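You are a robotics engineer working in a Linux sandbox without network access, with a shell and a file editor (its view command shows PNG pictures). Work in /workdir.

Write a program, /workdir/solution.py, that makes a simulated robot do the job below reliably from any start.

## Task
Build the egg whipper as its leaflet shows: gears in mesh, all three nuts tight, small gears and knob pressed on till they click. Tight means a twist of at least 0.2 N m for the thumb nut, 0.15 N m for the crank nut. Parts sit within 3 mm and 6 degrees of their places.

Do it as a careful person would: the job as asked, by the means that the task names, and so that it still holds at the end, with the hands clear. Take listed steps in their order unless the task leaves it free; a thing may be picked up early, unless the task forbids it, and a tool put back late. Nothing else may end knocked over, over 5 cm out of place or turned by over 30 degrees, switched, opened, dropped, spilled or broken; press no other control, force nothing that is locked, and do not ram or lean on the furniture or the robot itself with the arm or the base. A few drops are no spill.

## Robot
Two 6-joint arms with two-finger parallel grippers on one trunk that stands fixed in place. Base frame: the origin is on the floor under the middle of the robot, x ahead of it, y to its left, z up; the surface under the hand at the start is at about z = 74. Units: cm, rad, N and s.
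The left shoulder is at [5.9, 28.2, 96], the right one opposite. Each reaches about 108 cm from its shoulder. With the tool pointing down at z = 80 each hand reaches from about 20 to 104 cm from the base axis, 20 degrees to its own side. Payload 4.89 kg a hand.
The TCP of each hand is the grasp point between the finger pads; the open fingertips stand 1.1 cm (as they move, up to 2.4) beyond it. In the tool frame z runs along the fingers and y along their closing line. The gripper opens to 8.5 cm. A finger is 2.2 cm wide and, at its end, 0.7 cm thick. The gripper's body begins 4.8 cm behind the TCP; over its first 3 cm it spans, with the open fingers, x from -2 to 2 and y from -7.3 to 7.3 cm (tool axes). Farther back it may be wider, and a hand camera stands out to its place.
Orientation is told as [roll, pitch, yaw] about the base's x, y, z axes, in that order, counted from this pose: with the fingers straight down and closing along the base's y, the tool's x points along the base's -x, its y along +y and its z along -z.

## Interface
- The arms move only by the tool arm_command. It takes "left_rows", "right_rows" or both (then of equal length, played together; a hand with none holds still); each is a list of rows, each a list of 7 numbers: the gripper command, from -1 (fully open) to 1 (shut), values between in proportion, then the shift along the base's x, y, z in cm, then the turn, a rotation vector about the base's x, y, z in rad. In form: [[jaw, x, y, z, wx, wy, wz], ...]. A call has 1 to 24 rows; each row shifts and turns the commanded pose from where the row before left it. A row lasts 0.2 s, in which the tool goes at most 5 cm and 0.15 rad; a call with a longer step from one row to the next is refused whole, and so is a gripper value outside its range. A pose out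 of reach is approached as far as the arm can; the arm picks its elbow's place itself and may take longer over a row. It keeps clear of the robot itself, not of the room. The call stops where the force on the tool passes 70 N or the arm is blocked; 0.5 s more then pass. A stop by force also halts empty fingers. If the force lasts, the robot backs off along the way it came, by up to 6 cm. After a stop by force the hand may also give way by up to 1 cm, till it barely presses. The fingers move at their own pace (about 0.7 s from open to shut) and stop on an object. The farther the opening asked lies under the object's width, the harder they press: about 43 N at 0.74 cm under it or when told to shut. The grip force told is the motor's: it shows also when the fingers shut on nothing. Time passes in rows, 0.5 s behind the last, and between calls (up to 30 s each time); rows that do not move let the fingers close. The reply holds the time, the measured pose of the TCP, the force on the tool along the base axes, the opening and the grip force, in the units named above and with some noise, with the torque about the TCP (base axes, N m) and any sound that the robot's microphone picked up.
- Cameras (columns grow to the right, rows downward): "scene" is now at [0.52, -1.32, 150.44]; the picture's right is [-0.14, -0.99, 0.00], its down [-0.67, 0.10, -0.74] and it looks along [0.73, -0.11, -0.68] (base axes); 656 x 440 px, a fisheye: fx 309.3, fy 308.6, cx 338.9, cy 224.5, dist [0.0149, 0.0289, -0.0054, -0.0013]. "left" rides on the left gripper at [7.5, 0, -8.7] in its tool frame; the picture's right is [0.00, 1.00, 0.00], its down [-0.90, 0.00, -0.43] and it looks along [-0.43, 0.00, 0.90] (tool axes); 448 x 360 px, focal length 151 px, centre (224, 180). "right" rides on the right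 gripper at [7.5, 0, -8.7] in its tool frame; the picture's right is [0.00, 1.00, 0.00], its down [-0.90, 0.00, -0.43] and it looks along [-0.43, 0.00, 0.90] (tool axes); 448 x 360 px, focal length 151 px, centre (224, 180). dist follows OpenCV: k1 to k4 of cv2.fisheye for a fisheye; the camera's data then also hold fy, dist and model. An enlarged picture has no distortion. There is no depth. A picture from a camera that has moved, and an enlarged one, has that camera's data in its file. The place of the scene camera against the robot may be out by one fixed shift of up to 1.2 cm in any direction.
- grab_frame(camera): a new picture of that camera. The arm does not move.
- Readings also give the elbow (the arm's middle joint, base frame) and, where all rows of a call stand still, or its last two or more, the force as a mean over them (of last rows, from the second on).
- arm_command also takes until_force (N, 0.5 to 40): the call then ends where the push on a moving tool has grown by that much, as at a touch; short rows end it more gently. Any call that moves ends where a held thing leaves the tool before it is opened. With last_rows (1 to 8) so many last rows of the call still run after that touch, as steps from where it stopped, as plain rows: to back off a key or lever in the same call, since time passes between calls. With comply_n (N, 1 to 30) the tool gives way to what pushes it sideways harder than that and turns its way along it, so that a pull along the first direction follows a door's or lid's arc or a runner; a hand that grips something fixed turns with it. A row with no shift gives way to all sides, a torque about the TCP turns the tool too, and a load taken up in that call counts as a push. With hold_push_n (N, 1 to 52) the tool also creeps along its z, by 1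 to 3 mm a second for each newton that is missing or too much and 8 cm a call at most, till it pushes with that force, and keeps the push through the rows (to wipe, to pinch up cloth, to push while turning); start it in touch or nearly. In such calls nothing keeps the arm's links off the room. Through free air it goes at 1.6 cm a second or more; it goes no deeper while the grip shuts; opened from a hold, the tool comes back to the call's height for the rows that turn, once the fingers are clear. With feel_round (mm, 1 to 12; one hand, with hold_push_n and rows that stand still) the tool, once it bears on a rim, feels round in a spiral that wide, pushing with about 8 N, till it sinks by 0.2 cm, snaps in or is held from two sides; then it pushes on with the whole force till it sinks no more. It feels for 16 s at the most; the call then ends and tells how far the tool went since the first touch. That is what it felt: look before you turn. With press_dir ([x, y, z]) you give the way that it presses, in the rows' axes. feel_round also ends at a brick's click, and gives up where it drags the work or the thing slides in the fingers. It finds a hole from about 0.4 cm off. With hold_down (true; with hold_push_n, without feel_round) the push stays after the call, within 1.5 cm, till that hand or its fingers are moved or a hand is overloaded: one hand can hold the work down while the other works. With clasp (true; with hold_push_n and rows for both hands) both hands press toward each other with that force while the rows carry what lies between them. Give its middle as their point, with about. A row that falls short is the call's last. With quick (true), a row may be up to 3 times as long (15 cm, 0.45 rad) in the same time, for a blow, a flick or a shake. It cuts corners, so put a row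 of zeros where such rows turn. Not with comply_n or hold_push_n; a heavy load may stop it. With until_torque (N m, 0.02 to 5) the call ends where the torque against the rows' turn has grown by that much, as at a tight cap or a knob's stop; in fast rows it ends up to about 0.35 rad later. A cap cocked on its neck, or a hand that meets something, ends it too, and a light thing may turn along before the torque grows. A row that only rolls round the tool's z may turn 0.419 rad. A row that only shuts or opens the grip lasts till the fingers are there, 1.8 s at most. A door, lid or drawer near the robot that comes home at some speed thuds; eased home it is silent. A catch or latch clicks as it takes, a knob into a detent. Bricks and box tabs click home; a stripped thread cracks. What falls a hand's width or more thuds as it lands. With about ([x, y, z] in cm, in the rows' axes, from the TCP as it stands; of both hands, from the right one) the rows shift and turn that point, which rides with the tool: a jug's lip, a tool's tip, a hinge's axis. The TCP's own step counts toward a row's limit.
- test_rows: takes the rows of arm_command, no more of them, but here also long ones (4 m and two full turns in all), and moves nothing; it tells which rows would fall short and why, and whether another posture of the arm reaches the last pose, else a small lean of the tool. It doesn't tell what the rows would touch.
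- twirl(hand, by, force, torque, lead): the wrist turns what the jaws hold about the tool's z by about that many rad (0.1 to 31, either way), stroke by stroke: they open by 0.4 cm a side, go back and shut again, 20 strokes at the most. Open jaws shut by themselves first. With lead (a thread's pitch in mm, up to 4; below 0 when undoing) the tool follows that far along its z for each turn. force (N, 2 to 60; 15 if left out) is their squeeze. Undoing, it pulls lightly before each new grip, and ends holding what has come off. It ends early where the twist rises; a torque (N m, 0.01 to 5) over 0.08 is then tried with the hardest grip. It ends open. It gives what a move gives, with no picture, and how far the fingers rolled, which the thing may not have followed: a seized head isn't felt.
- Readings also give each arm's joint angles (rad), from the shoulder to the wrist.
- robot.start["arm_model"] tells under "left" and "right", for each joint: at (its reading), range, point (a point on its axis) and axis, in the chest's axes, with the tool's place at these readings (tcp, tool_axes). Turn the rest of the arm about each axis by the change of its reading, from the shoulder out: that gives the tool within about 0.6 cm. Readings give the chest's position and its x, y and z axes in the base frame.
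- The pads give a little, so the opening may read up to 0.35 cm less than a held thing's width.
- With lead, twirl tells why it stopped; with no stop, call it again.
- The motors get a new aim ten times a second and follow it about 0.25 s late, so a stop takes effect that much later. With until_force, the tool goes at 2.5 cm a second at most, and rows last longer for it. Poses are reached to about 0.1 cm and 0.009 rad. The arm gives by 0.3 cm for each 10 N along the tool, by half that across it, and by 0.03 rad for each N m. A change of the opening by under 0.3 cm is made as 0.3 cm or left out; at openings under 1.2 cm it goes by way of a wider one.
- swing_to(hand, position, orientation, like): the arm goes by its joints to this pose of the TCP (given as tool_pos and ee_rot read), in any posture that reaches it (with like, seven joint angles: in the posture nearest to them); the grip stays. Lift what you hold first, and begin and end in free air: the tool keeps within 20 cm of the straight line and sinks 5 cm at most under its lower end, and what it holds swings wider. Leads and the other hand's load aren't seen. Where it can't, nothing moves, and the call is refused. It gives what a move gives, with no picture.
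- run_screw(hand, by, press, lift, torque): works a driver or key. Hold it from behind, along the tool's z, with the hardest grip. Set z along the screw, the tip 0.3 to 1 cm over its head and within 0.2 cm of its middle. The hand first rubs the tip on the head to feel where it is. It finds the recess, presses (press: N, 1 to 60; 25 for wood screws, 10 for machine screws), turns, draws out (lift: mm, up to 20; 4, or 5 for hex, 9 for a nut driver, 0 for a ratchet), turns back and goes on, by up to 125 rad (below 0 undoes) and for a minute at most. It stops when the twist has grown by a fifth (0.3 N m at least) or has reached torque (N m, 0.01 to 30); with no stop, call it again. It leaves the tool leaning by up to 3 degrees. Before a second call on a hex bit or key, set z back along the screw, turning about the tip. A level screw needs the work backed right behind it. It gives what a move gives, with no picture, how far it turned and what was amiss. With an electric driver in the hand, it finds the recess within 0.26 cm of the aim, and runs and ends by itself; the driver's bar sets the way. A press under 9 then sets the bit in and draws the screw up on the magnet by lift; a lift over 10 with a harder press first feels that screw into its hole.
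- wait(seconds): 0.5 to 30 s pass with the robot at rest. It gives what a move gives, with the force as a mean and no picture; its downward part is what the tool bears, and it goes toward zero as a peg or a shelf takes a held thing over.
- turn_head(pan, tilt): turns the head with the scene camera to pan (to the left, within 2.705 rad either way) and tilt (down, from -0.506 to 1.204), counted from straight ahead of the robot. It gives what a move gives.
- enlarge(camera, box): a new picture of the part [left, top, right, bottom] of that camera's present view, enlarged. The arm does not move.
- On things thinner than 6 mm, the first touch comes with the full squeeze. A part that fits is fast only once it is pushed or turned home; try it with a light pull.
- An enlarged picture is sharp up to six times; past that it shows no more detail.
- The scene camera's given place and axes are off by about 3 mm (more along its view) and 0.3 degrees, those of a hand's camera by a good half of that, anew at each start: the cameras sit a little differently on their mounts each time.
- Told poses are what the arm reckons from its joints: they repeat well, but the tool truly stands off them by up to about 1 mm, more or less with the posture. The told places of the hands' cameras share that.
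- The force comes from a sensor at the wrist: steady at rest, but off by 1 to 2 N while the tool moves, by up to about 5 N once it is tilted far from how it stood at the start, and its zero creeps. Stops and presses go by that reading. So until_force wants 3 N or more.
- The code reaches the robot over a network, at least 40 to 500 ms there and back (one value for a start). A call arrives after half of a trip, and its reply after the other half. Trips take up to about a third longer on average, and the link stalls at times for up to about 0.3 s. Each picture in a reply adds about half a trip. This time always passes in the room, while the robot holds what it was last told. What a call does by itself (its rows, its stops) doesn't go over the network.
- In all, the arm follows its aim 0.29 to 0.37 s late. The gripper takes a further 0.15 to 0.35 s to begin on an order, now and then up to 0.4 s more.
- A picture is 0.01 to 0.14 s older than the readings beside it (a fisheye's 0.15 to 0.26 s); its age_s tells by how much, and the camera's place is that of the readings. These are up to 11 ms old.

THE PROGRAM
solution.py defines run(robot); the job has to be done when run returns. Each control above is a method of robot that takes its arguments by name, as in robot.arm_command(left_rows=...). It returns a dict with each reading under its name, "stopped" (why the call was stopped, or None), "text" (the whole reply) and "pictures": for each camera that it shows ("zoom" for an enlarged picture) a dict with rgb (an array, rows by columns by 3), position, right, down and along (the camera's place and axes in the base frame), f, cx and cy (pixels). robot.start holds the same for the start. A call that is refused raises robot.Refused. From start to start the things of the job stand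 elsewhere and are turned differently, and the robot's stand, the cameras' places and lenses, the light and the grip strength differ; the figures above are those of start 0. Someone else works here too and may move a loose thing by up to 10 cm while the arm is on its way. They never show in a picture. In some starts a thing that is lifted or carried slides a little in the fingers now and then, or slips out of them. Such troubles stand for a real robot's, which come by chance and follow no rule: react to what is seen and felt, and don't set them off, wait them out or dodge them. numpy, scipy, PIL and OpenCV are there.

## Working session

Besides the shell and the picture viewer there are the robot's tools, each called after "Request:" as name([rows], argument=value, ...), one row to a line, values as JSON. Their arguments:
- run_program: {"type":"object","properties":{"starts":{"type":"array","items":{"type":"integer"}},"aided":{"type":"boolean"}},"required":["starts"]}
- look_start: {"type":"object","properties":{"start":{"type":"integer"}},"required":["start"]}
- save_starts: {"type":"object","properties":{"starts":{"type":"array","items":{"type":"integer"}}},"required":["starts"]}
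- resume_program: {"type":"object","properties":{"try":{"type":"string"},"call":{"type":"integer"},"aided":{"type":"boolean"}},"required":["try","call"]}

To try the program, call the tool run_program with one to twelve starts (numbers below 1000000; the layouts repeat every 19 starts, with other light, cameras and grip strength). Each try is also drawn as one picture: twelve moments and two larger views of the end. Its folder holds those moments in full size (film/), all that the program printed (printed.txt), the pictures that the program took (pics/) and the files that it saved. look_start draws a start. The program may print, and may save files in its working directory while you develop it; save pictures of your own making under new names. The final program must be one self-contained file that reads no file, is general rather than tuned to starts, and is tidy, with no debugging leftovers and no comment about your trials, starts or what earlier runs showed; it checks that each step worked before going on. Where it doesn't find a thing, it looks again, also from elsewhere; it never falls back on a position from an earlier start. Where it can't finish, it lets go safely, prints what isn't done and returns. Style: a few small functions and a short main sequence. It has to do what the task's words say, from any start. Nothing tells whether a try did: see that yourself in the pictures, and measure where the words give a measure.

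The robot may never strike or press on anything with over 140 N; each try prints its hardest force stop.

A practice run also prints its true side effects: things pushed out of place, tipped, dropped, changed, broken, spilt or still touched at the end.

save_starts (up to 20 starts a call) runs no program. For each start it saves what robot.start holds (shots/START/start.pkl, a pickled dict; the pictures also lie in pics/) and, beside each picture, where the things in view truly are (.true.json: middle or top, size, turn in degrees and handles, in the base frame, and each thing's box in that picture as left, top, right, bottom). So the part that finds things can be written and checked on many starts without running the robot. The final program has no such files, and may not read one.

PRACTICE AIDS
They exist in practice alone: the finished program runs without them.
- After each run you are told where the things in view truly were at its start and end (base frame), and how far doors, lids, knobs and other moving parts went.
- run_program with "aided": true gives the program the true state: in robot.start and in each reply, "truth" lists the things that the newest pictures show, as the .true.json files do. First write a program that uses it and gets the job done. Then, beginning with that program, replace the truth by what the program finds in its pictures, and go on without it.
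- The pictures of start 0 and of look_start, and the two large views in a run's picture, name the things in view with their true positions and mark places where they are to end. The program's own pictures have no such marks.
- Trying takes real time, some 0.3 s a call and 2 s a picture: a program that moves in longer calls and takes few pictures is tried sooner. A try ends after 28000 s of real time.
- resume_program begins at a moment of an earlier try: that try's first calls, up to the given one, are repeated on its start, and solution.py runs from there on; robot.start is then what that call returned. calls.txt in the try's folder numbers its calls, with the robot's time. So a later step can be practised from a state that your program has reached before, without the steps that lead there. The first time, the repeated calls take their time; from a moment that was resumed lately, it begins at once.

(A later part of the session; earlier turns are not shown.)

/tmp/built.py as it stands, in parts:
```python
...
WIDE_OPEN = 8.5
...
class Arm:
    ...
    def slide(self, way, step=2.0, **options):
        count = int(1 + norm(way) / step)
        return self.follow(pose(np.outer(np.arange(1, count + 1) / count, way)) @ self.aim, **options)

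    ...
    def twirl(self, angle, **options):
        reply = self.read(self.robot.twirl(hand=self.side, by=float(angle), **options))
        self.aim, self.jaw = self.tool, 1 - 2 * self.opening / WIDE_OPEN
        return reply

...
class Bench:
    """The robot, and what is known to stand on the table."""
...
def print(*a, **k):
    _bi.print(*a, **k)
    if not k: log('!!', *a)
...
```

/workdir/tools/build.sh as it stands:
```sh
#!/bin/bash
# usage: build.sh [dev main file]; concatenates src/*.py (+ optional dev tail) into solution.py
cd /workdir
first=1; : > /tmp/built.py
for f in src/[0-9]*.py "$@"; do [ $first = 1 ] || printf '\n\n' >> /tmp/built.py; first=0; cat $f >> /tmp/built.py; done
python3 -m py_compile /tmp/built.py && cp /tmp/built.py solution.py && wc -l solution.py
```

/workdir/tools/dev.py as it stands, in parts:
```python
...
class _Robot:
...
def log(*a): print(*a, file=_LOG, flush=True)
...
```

```bash
cd /workdir; cat tools/dev.py | head -120; grep -n "twirl\|STEP\|TRUE.*small" runs/028_start80/log.txt | tail -40 | cut -c1-260
```

```text
# ======== development harness (not part of the final program)
import pickle as _pk, time as _tm, os as _os, sys as _sys
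np.set_printoptions(precision=3, suppress=True, linewidth=170)
class _Robot:
    def __init__(s, r): s._r, s.n, s.start, s.Refused = r, 0, r.start, r.Refused
    def __getattr__(s, name):
        f = getattr(s._r, name)
        def call(**k):
            out = f(**k); s.n += 1; s.t = out.get('time') or getattr(s, 't', 0); s.truth = out.get('truth') or getattr(s, 'truth', [])
            print('#%d' % (s.n + _BASECALL[0]), name, out['text'], file=_FULL, flush=True)
            side = 'left' if 'left_rows' in k or k.get('hand') == 'left' else 'right'
            opts = {a: b for a, b in k.items() if not a.endswith('_rows')}
            first = out['text'].split('\n')
            sound = [(a, b if len(str(b)) < 300 else '') for a, b in out.items() if not a.startswith(('left', 'right', 'chest', 'head', 'time', 'text', 'stopped', 'pictures', 'truth'))]
            if name in ('arm_command', 'twirl', 'wait') and ((opts and opts != {'until_force': 5.0}) or out['stopped'] or sound or name != 'arm_command'):
                log('  #%d r%.0f %s %s z=%.2f F=%s M=%s open=%.2f %s %s' % (s.n + _BASECALL[0], _tm.time() - _T0, name[:5], opts, out[side + '_tool_pos'][2], np.round(out[side + '_contact_force'], 1), np.round(out[side + '_moment'], 2), out[side + '_opening'], (out['stopped'] or '').replace('the force on the tool changed by as much as was asked; the commanded pose now lies on the row', 'FORCE').split("'s line")[0][:260], sound or ''))
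            s.last = out
            return out
        return call
_LOG = open('log.txt', 'w'); _FULL = open('full.txt', 'w')
def log(*a): print(*a, file=_LOG, flush=True)
_N = [0]
def _draw(views, kind, frame, edges, tag, bodies=[]):
    for v in views[-1:]:
        im = v.rgb.clip(0, 255).astype('u1').copy(); uv, n, ok = v.outline(placed(frame, visible(v, edges, frame, bodies + [(kind.blocks, frame)])))
        for a in uv[ok]: cv2.circle(im, tuple(int(x) for x in a * 16), 14, (0, 255, 0), -1, cv2.LINE_AA, 4)
        cv2.putText(im, tag, (3, 14), 0, .5, (255, 0, 255), 1); cv2.imwrite('v%03d.jpg' % _N[0], im[..., ::-1])
_refine = refine
def refine(views, kind, frame, spread, bodies, search=None, axes=shift(), above=-1.0):
    F, sup = _refine(views, kind, frame, spread, bodies, search, axes, above); _N[0] += 1; edges = kind.edges[kind.edges[:, 2] > above]
    log('  v%03d fit %s n=%d sup=%.2f at %s d=%s tilt=%s dyaw=%.3f' % (_N[0], kind.name, len(views), sup, F[:3, 3], (F - frame)[:3, 3] @ axes[:3, :3], F[:2, 2], turn_of(F @ inv(frame))[2]))
    _draw(views, kind, F, kind.edges if edges is None else edges, '%d %s %.2f' % (_N[0], kind.name, sup), bodies)
    if _KEEP: _pk.dump(([(v.rgb.clip(0,255).astype('u1'), v.eye, v.axes, v.focal, v.centre, v.tool, v.gripper) for v in views], kind.name, frame, spread, bodies, F), open('f%03d.pkl' % _N[0], 'wb'))
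    return F, sup
_KEEP = True
_KINDS = {k.name: k for k in SEARCH_ORDER}
def save_state(b, name):
    st = dict(things=[(t.kind.name, t.pose, t.mounted) for t in b.things], area=b.area, head=b.head_mount, call=b.robot.n + _BASECALL[0],
              arms=[(a.mount, a.jaw, (a.aim, a.drift), b.things.index(a.load) if a.load else None, a.hold) for a in b.arms])
    _pk.dump(st, open('state_%s.pkl' % name, 'wb')); log('== %s done: call %d t=%s real=%.0f' % (name, st['call'], b.robot.t, _tm.time() - _T0))
_BASECALL = [0]; _T0 = _tm.time()
def load_state(b, path):
    st = _pk.load(open(path, 'rb')); b.things = [Thing(_KINDS[n], p, m) for n, p, m in st['things']]; b.area = st['area']; b.head_mount = st['head']; _BASECALL[0] = st['call']
    for a, (m, j, aim, l, h) in zip(b.arms, st['arms']): a.mount, a.jaw, (a.aim, a.drift), a.load, a.hold = m, j, aim, None if l is None else b.things[l], h

_TRUE = {'base': 'whipper base', 'bowl': 'whipper bowl', 'deck': 'gear deck', 'bridge': 'bridge plate', 'sleeve': 'spacer sleeve', 'crank': 'crank arm', 'strainer': 'yolk strainer', 'knob': 'crank knob'}
def _base(b): return [t for t in b.things if t.kind is BASE][0]
def tru(b, word):
    for t in b.robot.truth:
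        w = moved(inv(_base(b).pose), array([t['centre']]))[0]
        if t['name'] == _TRUE.get(word, word) and norm(w[:2]) < 13: log('   TRUE', t['name'], 'W', w, 'yaw', t['yaw'], 'tilt', t.get('tilt'), t.get('foot_top_z'))
def snap(b, name, point=None, half=40):
    """scene camera close-up"""
    p = b.robot.grab_frame(camera='scene')['pictures']['scene'] if not hasattr(b, '_cam') else b._cam; b._cam = p
    q = array([p['right'], p['down'], p['along']]) @ ((_base(b).pose[:3, 3] + 10 * UP if point is None else point) - p['position'])
    r = np.hypot(*q[:2]); u = array([p['cx'], p['cy']]) + p['f'] * np.arctan2(r, q[2]) * q[:2] / r
    z = b.robot.enlarge(camera='scene', box=[int(x) for x in (*(u - half), *(u + half))])['pictures']['zoom']
    cv2.imwrite(name + '.jpg', z['rgb'][..., ::-1])
import traceback as _tb, builtins as _bi
cv2.setNumThreads(1)
def print(*a, **k):
    _bi.print(*a, **k)
    if not k: log('!!', *a)
_ALL_STEPS = list(STEPS); _RESUME = None; _STOP = 99
_mount, _take_stock, _run, _pick, _lower_into, _line_up, _set_down, _overview = mount, take_stock, run, pick, lower_into, line_up, set_down, overview
def mount(b, step):
    i = [s is step for s in _ALL_STEPS].index(True)
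    if i >= _STOP: raise SystemExit
    log('-- step', i, step.kind.name, 'call', b.robot.n + _BASECALL[0])
    _mount(b, step); tru(b, step.kind.name)
    if step.kind is THUMB_NUT: tru(b, 'base'); tru(b, 'bridge')
    save_state(b, 's%02d' % i)
def take_stock(b):
    if _RESUME: load_state(b, _RESUME); return
    _take_stock(b); log('stock', ' '.join('%s(%.0f,%.0f)' % (t.kind.name, *t.pose[:2, 3]) for t in b.things), 'head', b.head_mount[:2, 3]); save_state(b, 'cal')
def pick(b, arm, thing, tool, v):
    log('  pick', arm.side, thing.kind.name, thing.pose[:3, 3], 'tilt %.0f' % np.degrees(np.arccos(-tool[2, 2]))); _pick(b, arm, thing, tool, v); log('  held open=%.2f' % arm.opening)
def lower_into(arm, seat, step):
    log('  lined', (arm.load.pose - seat)[:2, 3], turn_of(arm.load.pose @ inv(seat)) * 1000); ok = _lower_into(arm, seat, step)
    log('  left', (arm.tool @ arm.hold - seat)[:3, 3], ok); return ok
def set_down(b, arm, places):
    t = arm.load; _set_down(b, arm, places); log('  set down at', t.pose[:3, 3], 'axis', t.pose[:3, 2])
def overview(b):
    v = _overview(b); _N[0] += 1; cv2.imwrite('v%03d.jpg' % _N[0], v.rgb.clip(0, 255).astype('u1')[..., ::-1]); log('  v%03d overview' % _N[0]); return v
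def run(robot):
    try: _run(_Robot(robot))
    except SystemExit: pass
    except Exception: log(_tb.format_exc()); _bi.print(_tb.format_exc()[-400:])
    log('END cpu %.0f real %.0f' % (_tm.process_time(), _tm.time() - _T0))
def resume(run, state):
    """state: 'cal' or 'sNN'"""
    global _RESUME, STEPS
    _RESUME = '/workdir/runs/%s/state_%s.pkl' % (run, state); STEPS = _ALL_STEPS[0 if state == 'cal' else int(state[1:]) + 1:]
97:   TRUE small gear W [-2.112 -2.123 11.284] yaw 28.0 tilt 1 [84.5, 86.2]
116:   TRUE small gear W [-1.986 -2.072 11.278] yaw 28.0 tilt 1 [84.5, 86.2]
117:   TRUE small gear W [ 2.286 -2.071 11.276] yaw -76.0 tilt 1 [84.5, 86.2]
212:  #275 r553 twirl {'hand': 'left', 'by': 31.0, 'torque': 0.27999999999999997, 'lead': 1.25} z=90.55 F=[-0.8  0.4 -2. ] M=[-0.07 -0.1   0.01] open=4.12  [('fingers rolled', 18.5), ('strokes', 7)]
213:  #278 r638 twirl {'hand': 'left', 'by': 31.0, 'torque': 0.27999999999999997, 'lead': 1.25} z=90.21 F=[-0.8  0.  -1.4] M=[-0.02 -0.13  0.  ] open=4.12  [('fingers rolled', 15.708), ('strokes', 6)]
214:  #281 r691 twirl {'hand': 'left', 'by': 31.0, 'torque': 0.27999999999999997, 'lead': 1.25} z=90.05 F=[-0.1  0.2 -1.2] M=[-0.05 -0.02 -0.01] open=4.12 the twist at the wrist rose to the torque asked for [('fingers rolled', 3.56), ('strokes', 4)]
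234:  #306 r800 twirl {'hand': 'left', 'by': 31.0, 'torque': 0.27999999999999997, 'lead': 1.25} z=90.45 F=[-0.8  0.5 -1.3] M=[-0.09 -0.12  0.  ] open=4.12  [('fingers rolled', 18.326), ('strokes', 7)]
235:  #309 r888 twirl {'hand': 'left', 'by': 31.0, 'torque': 0.27999999999999997, 'lead': 1.25} z=90.19 F=[-0.6  0.5 -0.5] M=[-0.08 -0.08  0.01] open=4.12  [('fingers rolled', 15.708), ('strokes', 6)]
236:  #312 r938 twirl {'hand': 'left', 'by': 31.0, 'torque': 0.27999999999999997, 'lead': 1.25} z=90.10 F=[ 0.8  0.1 -0.2] M=[-0.03  0.11  0.  ] open=4.12 the twist at the wrist rose to the torque asked for [('fingers rolled', 3.997), ('strokes', 4)]
273:  #359 r1111 twirl {'hand': 'left', 'by': 31.0, 'torque': 0.21, 'lead': 1.25} z=94.83 F=[-0.2 -0.3 -1.1] M=[ 0.04 -0.02  0.01] open=3.76  [('fingers rolled', 19.024), ('strokes', 7)]
274:  #362 r1214 twirl {'hand': 'left', 'by': 31.0, 'torque': 0.21, 'lead': 1.25} z=94.51 F=[-0.4  0.  -0.4] M=[-0.02 -0.05  0.01] open=3.76  [('fingers rolled', 15.708), ('strokes', 6)]
275:  #365 r1329 twirl {'hand': 'left', 'by': 31.0, 'torque': 0.21, 'lead': 1.25} z=94.52 F=[0.7 0.4 0. ] M=[-0.07  0.11  0.  ] open=3.67 the twist at the wrist rose to the torque asked for [('fingers rolled', 9.564), ('strokes', 7)]
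276:  #370 r1367 twirl {'hand': 'left', 'by': 5.203891246819987} z=94.56 F=[-0.3  0.4 -0.6] M=[-0.06 -0.04  0.02] open=3.76  [('fingers rolled', 5.201), ('strokes', 3)]
```

```bash
cd /workdir; ls start0/pics runs/028_start80 | head -30; ls runs/028_start80/film; ls runs/005_start0 | head
```

```text
runs/028_start80:
calls.txt
f002.pkl
f003.pkl
f004.pkl
f005.pkl
f006.pkl
f007.pkl
f008.pkl
f009.pkl
f010.pkl
f011.pkl
f012.pkl
f013.pkl
f014.pkl
f015.pkl
f016.pkl
f017.pkl
f018.pkl
f019.pkl
f020.pkl
f021.pkl
f022.pkl
f023.pkl
f024.pkl
f025.pkl
f026.pkl
f027.pkl
f028.pkl
f029.pkl
00_0s.png
01_51s.png
02_86s.png
03_115s.png
04_149s.png
05_187s.png
06_268s.png
07_333s.png
08_470s.png
09_731s.png
10_1083s.png
11_1216s.png
calls.txt
film
film.png
pics
printed.txt
solution.py
sv.pkl
```

```bash
cd /workdir; sed -n 85,140p runs/028_start80/log.txt | cut -c1-220; sed -n 255,300p runs/028_start80/log.txt | cut -c1-220
```

```text
  v045 fit deck n=1 sup=1.00 at [51.378  1.139 83.218] d=[-0.012  0.01   0.003] tilt=[0. 0.] dyaw=-0.001
  v046 fit beater n=1 sup=1.00 at [54.251  1.732 77.249] d=[-0.01   0.025 -0.017] tilt=[0. 0.] dyaw=0.000
  v047 fit small gear n=1 sup=0.81 at [61.562  3.404 88.652] d=[0.    0.001 0.001] tilt=[-0.001 -0.003] dyaw=-0.000
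  v048 fit small gear n=1 sup=0.79 at [54.282  1.741 86.777] d=[-0. -0.  0.] tilt=[-0.001 -0.002] dyaw=0.000
  v049 fit small gear n=1 sup=0.79 at [54.285  1.74  86.77 ] d=[-0.003 -0.002  0.007] tilt=[ 0.    -0.002] dyaw=0.002
  v050 fit small gear n=1 sup=0.80 at [54.282  1.739 86.77 ] d=[ 0.    -0.003  0.006] tilt=[ 0.002 -0.   ] dyaw=0.000
  v051 fit small gear n=1 sup=0.81 at [54.277  1.737 86.775] d=[ 0.005 -0.003  0.001] tilt=[ 0.003 -0.   ] dyaw=0.002
  lined [0.03  0.008] [ 2.525 -0.737  1.276]
  #138 r284 arm_c {'until_force': 6.0} z=88.37 F=[0.  0.3 1.5] M=[0.   0.01 0.  ] open=1.73 stopped in row 10 (right hand): FORCE 
  left [0.042 0.036 0.187] True
  #139 r288 arm_c {'until_force': 30} z=88.20 F=[-0.2  0.1  2.1] M=[ 0.   -0.02  0.  ] open=1.73 stopped in row 13 (right hand): FORCE [('heard', 'snap')]
  v052 fit small gear n=1 sup=1.00 at [54.371  1.765 84.6  ] d=[0.117 0.036 0.051] tilt=[-0.019 -0.004] dyaw=-0.004
   TRUE small gear W [-2.112 -2.123 11.284] yaw 28.0 tilt 1 [84.5, 86.2]
== s04 done: call 142 t=233.9 real=291
-- step 5 small gear call 142
  v053 fit small gear n=1 sup=1.00 at [ 91.068 -41.268  74.009] d=[0.029 0.002 0.009] tilt=[-0. -0.] dyaw=-0.006
  pick right small gear [ 91.068 -41.268  74.009] tilt 0
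  v054 fit small gear n=2 sup=0.78 at [ 91.069 -41.269  74.015] d=[ 0.    -0.002  0.006] tilt=[-0.  0.] dyaw=0.000
  v055 fit small gear n=1 sup=0.85 at [ 91.086 -41.329  74.034] d=[-0.022 -0.011 -0.023] tilt=[ 0.003 -0.   ] dyaw=-0.008
  held open=1.80
  v056 fit deck n=1 sup=0.92 at [51.41   1.123 83.224] d=[ 0.032 -0.016  0.007] tilt=[0.001 0.   ] dyaw=-0.003
  v057 fit beater n=1 sup=1.00 at [50.703  4.    77.26 ] d=[-0.021  0.044 -0.013] tilt=[0. 0.] dyaw=0.000
  v058 fit small gear n=1 sup=0.94 at [54.338  1.728 84.556] d=[-0.066 -0.011  0.001] tilt=[-0.  0.] dyaw=0.001
  v059 fit small gear n=1 sup=0.84 at [58.003  5.692 88.771] d=[-0.003  0.002 -0.002] tilt=[0.002 0.001] dyaw=0.000
  v060 fit small gear n=1 sup=0.85 at [50.782  4.021 86.773] d=[-0.001  0.001 -0.001] tilt=[-0.    -0.002] dyaw=0.000
  v061 fit small gear n=1 sup=0.84 at [50.698  4.038 86.75 ] d=[-0.001 -0.    -0.   ] tilt=[-0.001 -0.001] dyaw=0.000
  lined [-0.007  0.036] [ 1.618 -0.799 -2.752]
  #162 r315 arm_c {'until_force': 6.0} z=88.20 F=[ 0.2 -0.5  0.9] M=[0.08 0.03 0.02] open=1.80 stopped in row 9 (right hand): FORCE 
  left [0.018 0.036 0.1  ] True
  #163 r321 arm_c {'until_force': 30} z=88.10 F=[ 0.6 -0.3  0.8] M=[0.07 0.01 0.  ] open=1.80 stopped in row 13 (right hand): FORCE [('heard', 'snap')]
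  v062 fit small gear n=1 sup=0.93 at [50.786  4.052 84.478] d=[ 0.063  0.071 -0.082] tilt=[-0.007 -0.002] dyaw=0.004
   TRUE small gear W [-1.986 -2.072 11.278] yaw 28.0 tilt 1 [84.5, 86.2]
   TRUE small gear W [ 2.286 -2.071 11.276] yaw -76.0 tilt 1 [84.5, 86.2]
== s05 done: call 166 t=264.8 real=324
-- step 6 large gear call 166
  v063 fit large gear n=1 sup=0.90 at [76.753 -6.39  74.055] d=[-0.     0.01   0.055] tilt=[ 0.002 -0.001] dyaw=-0.095
  pick right large gear [76.753 -6.39  74.055] tilt 0
  v064 fit large gear n=2 sup=0.83 at [76.741 -6.398 74.043] d=[-0.012 -0.008 -0.012] tilt=[ 0.002 -0.001] dyaw=-0.000
  v065 fit large gear n=1 sup=0.76 at [76.756 -6.396 74.05 ] d=[-0.016 -0.012  0.01 ] tilt=[-0.005 -0.002] dyaw=0.000
  v066 fit large gear n=1 sup=0.77 at [76.767 -6.392 74.058] d=[-0.027 -0.009  0.002] tilt=[-0.007 -0.003] dyaw=0.000
  v067 fit large gear n=1 sup=0.76 at [76.767 -6.397 74.06 ] d=[-0.027 -0.014 -0.   ] tilt=[-0.008 -0.002] dyaw=-0.000
  v068 fit large gear n=1 sup=0.77 at [76.766 -6.398 74.067] d=[-0.026 -0.015 -0.007] tilt=[-0.008 -0.002] dyaw=-0.000
  held open=1.56
  v069 fit deck n=1 sup=0.99 at [51.439  1.165 83.226] d=[0.029 0.042 0.002] tilt=[0.001 0.   ] dyaw=0.004
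  v070 fit deck n=1 sup=1.00 at [51.439  1.161 83.227] d=[-0.    -0.004  0.001] tilt=[0.001 0.   ] dyaw=-0.000
  v071 fit small gear n=1 sup=1.00 at [54.341  1.77  84.559] d=[-0.024 -0.006  0.   ] tilt=[-0.  0.] dyaw=-0.003
  v072 fit large gear n=1 sup=0.77 at [56.935  0.02  91.621] d=[-0.009  0.001 -0.002] tilt=[ 0.002 -0.001] dyaw=-0.001
  v073 fit large gear n=1 sup=0.80 at [56.953  0.021 91.607] d=[-0.027 -0.002  0.011] tilt=[ 0.002 -0.001] dyaw=-0.002
  v074 fit large gear n=1 sup=0.79 at [56.953  0.025 91.609] d=[-0.028  0.002  0.009] tilt=[ 0.001 -0.001] dyaw=-0.001
  v075 fit large gear n=1 sup=0.80 at [56.954  0.019 91.61 ] d=[-0.028 -0.004  0.009] tilt=[ 0.001 -0.001] dyaw=-0.003
  v076 fit large gear n=1 sup=0.73 at [52.578 -3.653 87.115] d=[-0.006 -0.    -0.001] tilt=[-0.001  0.005] dyaw=-0.000
  v077 fit large gear n=1 sup=0.74 at [52.593 -3.652 87.101] d=[-0.021 -0.003  0.013] tilt=[-0.002  0.006] dyaw=-0.001
  v078 fit large gear n=1 sup=0.75 at [52.592 -3.652 87.111] d=[-0.02  -0.003  0.004] tilt=[-0.003  0.005] dyaw=-0.001
  v079 fit large gear n=1 sup=0.75 at [52.594 -3.652 87.105] d=[-0.021 -0.003  0.01 ] tilt=[-0.002  0.006] dyaw=-0.001
  lined [-0.031 -0.033] [-4.814 -2.008 -4.118]
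  #184 r349 arm_c {'until_force': 6.0} z=90.97 F=[ 0.3 -0.2  1.1] M=[ 0.05 -0.04  0.01] open=1.56 stopped in row 14 (right hand): FORCE 
  left [ 0.057 -0.012  0.009] True
  v133 fit crank n=1 sup=0.96 at [52.47  -3.654 90.83 ] d=[-0.048 -0.01   0.067] tilt=[-0.141 -0.123] dyaw=0.005
   TRUE crank arm W [-2.622  5.845 17.478] yaw -145.0 tilt 12 [89.5, 93.6]
== s12 done: call 337 t=796.9 real=965
-- step 13 crank nut call 337
  v134 fit crank nut n=1 sup=1.00 at [67.534  6.149 74.011] d=[0.023 0.004 0.011] tilt=[0. 0.] dyaw=-0.000
  pick left crank nut [67.534  6.149 74.011] tilt 0
  v135 fit crank nut n=2 sup=0.92 at [67.554  6.18  74.043] d=[0.02  0.03  0.032] tilt=[-0.  0.] dyaw=-0.000
  v136 fit crank nut n=1 sup=0.85 at [67.511  6.19  74.053] d=[-0.014  0.02  -0.018] tilt=[-0.001 -0.003] dyaw=-0.000
  held open=2.48
  v137 fit bridge n=1 sup=0.95 at [51.195  1.054 86.427] d=[-0.011  0.012  0.005] tilt=[0. 0.] dyaw=0.003
  v138 fit large gear n=1 sup=0.83 at [52.444 -3.669 83.728] d=[0.001 0.002 0.001] tilt=[-0.001 -0.   ] dyaw=-0.000
  v139 fit crank nut n=1 sup=0.98 at [59.913 -2.908 95.849] d=[-0.002  0.001 -0.001] tilt=[ 0.    -0.003] dyaw=0.000
  v140 fit crank nut n=1 sup=0.94 at [52.438 -3.672 93.8  ] d=[-0.001 -0.     0.   ] tilt=[-0.002  0.005] dyaw=0.000
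  v141 fit crank nut n=1 sup=0.92 at [52.47  -3.718 93.816] d=[-0.001  0.001  0.001] tilt=[-0.002 -0.004] dyaw=0.000
  lined [ 0.032 -0.047] [ 3.234 -1.888  0.196]
  #356 r986 arm_c {'until_force': 6.0} z=95.06 F=[-0.4  0.7  0.8] M=[-0.09 -0.03  0.02] open=2.48 stopped in row 7 (left hand): FORCE 
  left [ 0.055 -0.041  0.657] True
  #359 r1111 twirl {'hand': 'left', 'by': 31.0, 'torque': 0.21, 'lead': 1.25} z=94.83 F=[-0.2 -0.3 -1.1] M=[ 0.04 -0.02  0.01] open=3.76  [('fingers rolled', 19.024), ('strokes', 7)]
  #362 r1214 twirl {'hand': 'left', 'by': 31.0, 'torque': 0.21, 'lead': 1.25} z=94.51 F=[-0.4  0.  -0.4] M=[-0.02 -0.05  0.01] open=3.76  [('fingers rolled', 15.708), ('strokes', 6)]
  #365 r1329 twirl {'hand': 'left', 'by': 31.0, 'torque': 0.21, 'lead': 1.25} z=94.52 F=[0.7 0.4 0. ] M=[-0.07  0.11  0.  ] open=3.67 the twist at the wrist rose to the torque asked for [('fingers rolled', 9.564), ('stro
  #370 r1367 twirl {'hand': 'left', 'by': 5.203891246819987} z=94.56 F=[-0.3  0.4 -0.6] M=[-0.06 -0.04  0.02] open=3.76  [('fingers rolled', 5.201), ('strokes', 3)]
  v142 fit crank nut n=1 sup=0.98 at [52.478 -3.636 91.876] d=[-0.047 -0.025  0.108] tilt=[0.001 0.003] dyaw=-0.000
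== s13 done: call 373 t=1057.8 real=1369
-- step 14 knob call 373
  v143 fit knob n=1 sup=0.65 at [67.789 42.014 75.141] d=[ 0.313 -0.307 -0.009] tilt=[0.682 0.729] dyaw=0.058
  v144 fit knob n=1 sup=0.86 at [69.818 44.103 75.158] d=[-0.117 -0.557  0.008] tilt=[-0.681 -0.73 ] dyaw=0.059
  v145 fit knob n=1 sup=0.86 at [69.792 44.082 75.159] d=[ 0.159 -0.168  0.009] tilt=[-0.683 -0.728] dyaw=-0.014
  v146 fit knob n=1 sup=0.69 at [67.777 42.034 75.139] d=[ 0.431  0.292 -0.011] tilt=[0.69  0.721] dyaw=-0.024
  v147 fit knob n=1 sup=0.38 at [67.919 42.194 74.003] d=[ 0.131 -0.192  0.003] tilt=[ 0. -0.] dyaw=-0.000
  v148 fit knob n=1 sup=0.53 at [68.942 43.274 73.997] d=[-0.008 -0.008 -0.003] tilt=[0. 0.] dyaw=0.000
  v149 fit knob n=1 sup=0.49 at [70.802 45.124 75.15 ] d=[ 0.184 -0.216  0.   ] tilt=[-0.684 -0.727] dyaw=-0.069
  v150 fit knob n=1 sup=0.45 at [68.822 43.043 75.159] d=[0.353 0.329 0.009] tilt=[0.684 0.727] dyaw=-0.069
  v151 overview
  pick left knob [69.818 44.103 75.158] tilt 39
  v152 fit knob n=2 sup=0.82 at [69.791 44.07  75.122] d=[-0.027 -0.034 -0.036] tilt=[-0.684 -0.727] dyaw=-0.004
  v153 fit knob n=1 sup=0.80 at [69.764 44.045 75.182] d=[-0.007  0.023 -0.02 ] tilt=[-0.69 -0.72] dyaw=-0.009
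  v154 fit knob n=1 sup=0.81 at [69.741 44.041 75.166] d=[ 0.018  0.036 -0.019] tilt=[-0.687 -0.723] dyaw=-0.006
  v155 fit knob n=1 sup=0.80 at [69.745 44.047 75.164] d=[ 0.014  0.038 -0.013] tilt=[-0.687 -0.723] dyaw=-0.005
  v156 fit knob n=1 sup=0.83 at [69.736 44.038 75.165] d=[ 0.023  0.039 -0.023] tilt=[-0.687 -0.723] dyaw=-0.005
  held open=2.56
  v157 fit knob n=1 sup=0.86 at [69.751 44.064 78.115] d=[0.004 0.002 0.002] tilt=[-0.691 -0.72 ] dyaw=-0.000
  v158 fit knob n=1 sup=0.83 at [40.093 35.526 76.038] d=[0.003 0.001 0.002] tilt=[-0.     0.002] dyaw=0.000
  #401 r1404 arm_c {'until_force': 5.0} z=76.99 F=[-1.1  0.  -0.2] M=[-0.12  0.01  0.06] open=2.56 stopped in row 10 (left hand): FORCE 
  set down at [40.02  35.548 74.   ] axis [0. 0. 1.]
  v159 fit knob n=1 sup=0.97 at [39.905 35.459 74.021] d=[-0.115 -0.089  0.021] tilt=[-0. -0.] dyaw=-0.000
```

```bash
cd /workdir
cat > tools/jam.py <<'E'
def _see(b, tag):
    T = b.robot.grab_frame(camera='scene').get('truth') or []
    log('SEE', tag, *['%s %s y%s t%s;' % (t['name'][:5], t['centre'], t['yaw'], t.get('tilt')) for t in T if t['name'] in ('small gear', 'crank arm', 'large gear', 'beater')])
    return max([t['centre'][2] for t in T if t['name'] == 'small gear'] + [0])
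def run(robot):
    b = Bench(_Robot(robot)); arm, other = b.arms; arm.jaw = 1 - 2 * arm.opening / WIDE_OPEN; home = arm.aim[:3, 3].copy()
    z = _see(b, 'start')
    if z > 85.5:
        for by in (-.15, -.3, .3, .6, -1.0, 1.5, -3, 3):
            r = arm.twirl(by); z = _see(b, '  cure %s %s %s' % (by, r.get('fingers rolled'), r['stopped'])); arm.slide(home - arm.aim[:3, 3])
            if z < 85.5: break
E
tools/build.sh tools/dev.py tools/jam.py; sed -n 365,375p runs/028_start80/calls.txt | cut -c1-160
```

```text
1818 solution.py
365 1026.9 s twirl
366 1027.9 s arm_command
367 1028.8 s arm_command
368 1031.0 s arm_command
369 1034.9 s arm_command
370 1055.1 s twirl
371 1056.7 s arm_command
372 1057.8 s arm_command
373 1058.0 s enlarge
374 1064.3 s arm_command
375 1066.4 s arm_command
```

Request:
resume_program(try="028_start80", call=370, aided=true)

```text
start 80: the program ran to its end; ended at 1062 s after 4 calls; force stops 0; side effects: none; picture: runs/031_start80/film.png
truly, at the start (base frame, cm): whipper base middle [51.7, 1.7, 81.2], turned 148.0 degrees; whipper bowl middle [55.6, -21.1, 77.8], turned -82.0 degrees; gear deck middle [50.2, 26.2, 76.6], turned -26.0 degrees; bridge plate middle [69.6, 23.8, 75.8], turned -93.0 degrees; beater middle [88.0, -27.4, 78.2], turned 46.0 degrees; beater middle [62.8, -35.6, 78.2], turned -136.0 degrees; large gear middle [76.7, -6.4, 78.5], turned 121.0 degrees; spacer sleeve middle [86.2, 33.8, 75.3], turned 54.0 degrees; spacer sleeve middle [79.2, 23.3, 75.3], turned 44.0 degrees; crank arm middle [74.7, 4.4, 75.2], turned 180.0 degrees; funnel middle [72.4, -33.6, 80.1], turned -93.0 degrees; yolk strainer middle [82.8, -38.5, 74.9], turned -166.0 degrees; small gear middle [38.7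, -24.7, 74.8], turned 24.0 degrees; small gear middle [91.0, -41.3, 74.8], turned -74.0 degrees; thumb nut middle [80.6, 43.9, 74.8], turned 143.0 degrees; thumb nut middle [62.7, 42.2, 74.8], turned -177.0 degrees
truly, at the end (base frame, cm): whipper base middle [51.7, 1.7, 81.2], turned 148.0 degrees; whipper bowl middle [51.4, 1.2, 79.4], turned -29.0 degrees; gear deck middle [51.4, 1.2, 84.5], turned 148.0 degrees; bridge plate middle [50.3, -0.5, 86.8], turned 148.0 degrees; beater middle [50.6, 4.0, 81.5], turned -35.0 degrees; large gear middle [52.5, -3.6, 88.3], turned -90.0 degrees; crank arm middle [55.1, -3.7, 92.0], turned -3.0 degrees; funnel middle [72.4, -33.6, 80.1], turned -93.0 degrees; small gear middle [54.3, 1.8, 85.4], turned -99.0 degrees; small gear middle [50.6, 4.0, 85.4], turned 59.0 degrees; thumb nut middle [44.4, 5.5, 88.0], turned 109.0 degrees; thumb nut middle [58.3, -3.2, 88.0], turned 153.0 degrees; crank nut middle [52.5, -3.6, 92.5], turned 103.0 degrees; crank knob middle [68.8, 43.0, 75.2], turned 47.0 degrees; slatted rest middle [61.5, 24.2, 74.7], turned -93.0 degrees; beater rack middle [72.7, -27.8, 77.6], turned -93.0 degrees
```

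```bash
cd /workdir; ls runs/028_start80/film runs/028_start80/*.png; python3 -c "
import cv2,glob
fs=sorted(glob.glob('runs/028_start80/film/*'));print([(f[-14:],cv2.imread(f).shape) for f in fs[-3:] if f.endswith('png')])
"; grep -n "^#3[67][0-9] " runs/028_start80/full.txt | cut -c1-200 | head -20; sed -n 300,345p runs/028_start80/log.txt | cut -c1-170
```

```text
runs/028_start80/film.png

runs/028_start80/film:
00_0s.png
01_51s.png
02_86s.png
03_115s.png
04_149s.png
05_187s.png
06_268s.png
07_333s.png
08_470s.png
09_731s.png
10_1083s.png
11_1216s.png
[('lm/09_731s.png', (400, 640, 3)), ('m/10_1083s.png', (400, 640, 3)), ('m/11_1216s.png', (400, 640, 3))]
4586:#360 arm_command time: 892.1
4609:#361 arm_command time: 893.2
4630:#362 twirl time: 955.6
4654:#363 arm_command time: 956.6
4677:#364 arm_command time: 957.5
4698:#365 twirl time: 1026.9
4723:#366 arm_command time: 1027.9
4746:#367 arm_command time: 1028.8
4767:#368 arm_command time: 1031.0
4788:#369 arm_command time: 1034.9
4809:#370 twirl time: 1055.1
4833:#371 arm_command time: 1056.7
4856:#372 arm_command time: 1057.8
4877:#373 enlarge 6.00 times; it has an f, cx and cy of its own
4878:#374 arm_command time: 1064.3
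4899:#375 arm_command time: 1066.4
4920:#376 enlarge 3.42 times; it has an f, cx and cy of its own
4921:#377 enlarge 5.97 times; it has an f, cx and cy of its own
4922:#378 enlarge 6.00 times; it has an f, cx and cy of its own
4923:#379 enlarge 6.00 times; it has an f, cx and cy of its own
  v159 fit knob n=1 sup=0.97 at [39.905 35.459 74.021] d=[-0.115 -0.089  0.021] tilt=[-0. -0.] dyaw=-0.000
  v160 fit knob n=1 sup=1.00 at [39.904 35.457 74.019] d=[0.    0.005 0.019] tilt=[-0.  0.] dyaw=-0.000
  v161 fit knob n=1 sup=0.29 at [39.445 36.629 75.15 ] d=[-0.001  0.011 -0.   ] tilt=[-0.422  0.905] dyaw=0.104
  v162 fit knob n=1 sup=0.12 at [38.393 39.326 75.149] d=[ 0.053 -0.5   -0.001] tilt=[ 0.229 -0.972] dyaw=-0.100
  v163 fit knob n=1 sup=0.33 at [40.781 36.146 75.152] d=[ 0.135 -0.237  0.002] tilt=[-0.825 -0.562] dyaw=0.030
  v164 fit knob n=1 sup=0.28 at [38.273 34.816 75.153] d=[0.488 0.259 0.003] tilt=[0.92  0.388] dyaw=-0.169
  v165 fit knob n=1 sup=0.16 at [39.023 37.783 74.001] d=[-0.027  0.071  0.001] tilt=[-0. -0.] dyaw=0.000
  pick left knob [39.905 35.459 74.021] tilt 0
  v166 fit knob n=2 sup=0.80 at [39.902 35.468 74.024] d=[-0.003  0.009  0.002] tilt=[-0. -0.] dyaw=-0.000
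  v167 fit knob n=1 sup=0.87 at [39.89  35.498 74.055] d=[-0.007  0.029 -0.01 ] tilt=[ 0.001 -0.002] dyaw=-0.000
  held open=2.56
  v168 fit bridge n=1 sup=0.94 at [51.242  1.028 86.427] d=[ 0.047 -0.026  0.001] tilt=[-0.  0.] dyaw=-0.004
  v169 fit crank n=1 sup=0.97 at [52.343 -3.631 90.767] d=[-0.158  0.037 -0.002] tilt=[0. 0.] dyaw=-0.003
  v170 fit knob n=1 sup=0.91 at [64.479 -1.911 96.126] d=[-0.005  0.002 -0.002] tilt=[ 0.003 -0.   ] dyaw=-0.000
  v171 fit knob n=1 sup=0.87 at [57.798 -4.786 94.29 ] d=[-0.005 -0.    -0.001] tilt=[-0.001 -0.001] dyaw=-0.000
  lined [0.031 0.02 ] [ 1.317 -0.807  2.009]
  #425 r1434 arm_c {'until_force': 6.0} z=94.67 F=[ 0.3 -0.1 -0.1] M=[ 0.   -0.03  0.01] open=2.56 stopped in row 11 (left hand): FORCE 
  left [ 0.16  -0.068  0.093] True
  #426 r1443 arm_c {'until_force': 30} z=94.13 F=[ 6.2 -1.5 23.5] M=[-0.06 -0.18  0.06] open=2.52  [('heard', 'snap')]
  v172 fit knob n=1 sup=0.83 at [57.755 -4.782 91.825] d=[ 0.004 -0.027  0.058] tilt=[-0.007 -0.002] dyaw=0.000
== s14 done: call 429 t=1127.0 real=1448
-- step 15 funnel call 429
  v173 fit funnel n=1 sup=1.00 at [ 72.459 -33.672  76.764] d=[-0.002 -0.007 -0.036] tilt=[-0. -0.] dyaw=0.000
  pick right funnel [ 72.459 -33.672  76.764] tilt 0
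  v174 fit funnel n=2 sup=0.98 at [ 72.466 -33.67   76.775] d=[0.007 0.002 0.011] tilt=[0. 0.] dyaw=0.000
  v175 fit funnel n=1 sup=0.94 at [ 72.528 -33.674  76.77 ] d=[-0.001 -0.066  0.009] tilt=[-0.002  0.001] dyaw=-0.000
  held open=5.40
  v176 fit bridge n=1 sup=0.86 at [51.39   1.086 86.428] d=[0.148 0.058 0.001] tilt=[-0.  0.] dyaw=0.000
  v177 fit bridge n=1 sup=0.94 at [51.443  1.044 86.427] d=[ 0.054 -0.042 -0.001] tilt=[-0.  0.] dyaw=-0.000
  v178 fit funnel n=1 sup=0.75 at [43.264  7.014 90.212] d=[-0.002  0.001  0.001] tilt=[-0.002  0.006] dyaw=0.000
  v179 fit funnel n=1 sup=0.95 at [43.347  6.869 90.151] d=[ 0.165 -0.005  0.061] tilt=[-0.016  0.031] dyaw=0.000
  v180 fit funnel n=1 sup=0.93 at [46.882  0.331 88.173] d=[ 0.002 -0.001  0.001] tilt=[-0.006  0.005] dyaw=-0.000
  v181 fit funnel n=1 sup=0.96 at [46.95   0.327 88.168] d=[ 0.002 -0.001 -0.   ] tilt=[0.003 0.005] dyaw=0.000
  v182 fit funnel n=1 sup=0.93 at [46.841  0.336 88.169] d=[ 0.002 -0.    -0.   ] tilt=[0.002 0.004] dyaw=0.000
  lined [-0.041 -0.045] [-4.218  2.314  0.022]
  #451 r1483 arm_c {'until_force': 6.0} z=89.94 F=[-0.3  0.5  0.8] M=[ 0.06 -0.04  0.01] open=5.40 stopped in row 20 (right hand): FORCE 
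  left [-0.036 -0.005 -0.177] True
  v183 fit funnel n=1 sup=0.99 at [46.884  0.326 82.823] d=[-0.024 -0.05  -0.104] tilt=[0.001 0.001] dyaw=0.000
   TRUE funnel W [ 3.578  3.029 12.073] yaw -63.0 tilt 0 [82.8, 89.4]
== s15 done: call 454 t=1163.1 real=1486
-- step 16 strainer call 454
  v184 fit strainer n=1 sup=0.42 at [ 69.088 -59.758  74.008] d=[-0.054  0.092  0.008] tilt=[-0.  0.] dyaw=-0.000
  v185 fit strainer n=1 sup=0.26 at [ 68.996 -61.084  74.02 ] d=[-0.067  0.275  0.02 ] tilt=[-0.  0.] dyaw=-0.000
  v186 fit strainer n=1 sup=0.44 at [ 69.105 -59.73   74.021] d=[-0.032  0.073  0.021] tilt=[-0.  0.] dyaw=-0.000
  v187 fit strainer n=1 sup=0.33 at [ 74.05  -66.03   74.014] d=[ 0.281 -0.071  0.014] tilt=[ 0. -0.] dyaw=-0.000
  v188 fit strainer n=1 sup=0.36 at [ 68.934 -65.458  74.009] d=[ 0.024 -0.276  0.009] tilt=[ 0. -0.] dyaw=-0.000
```

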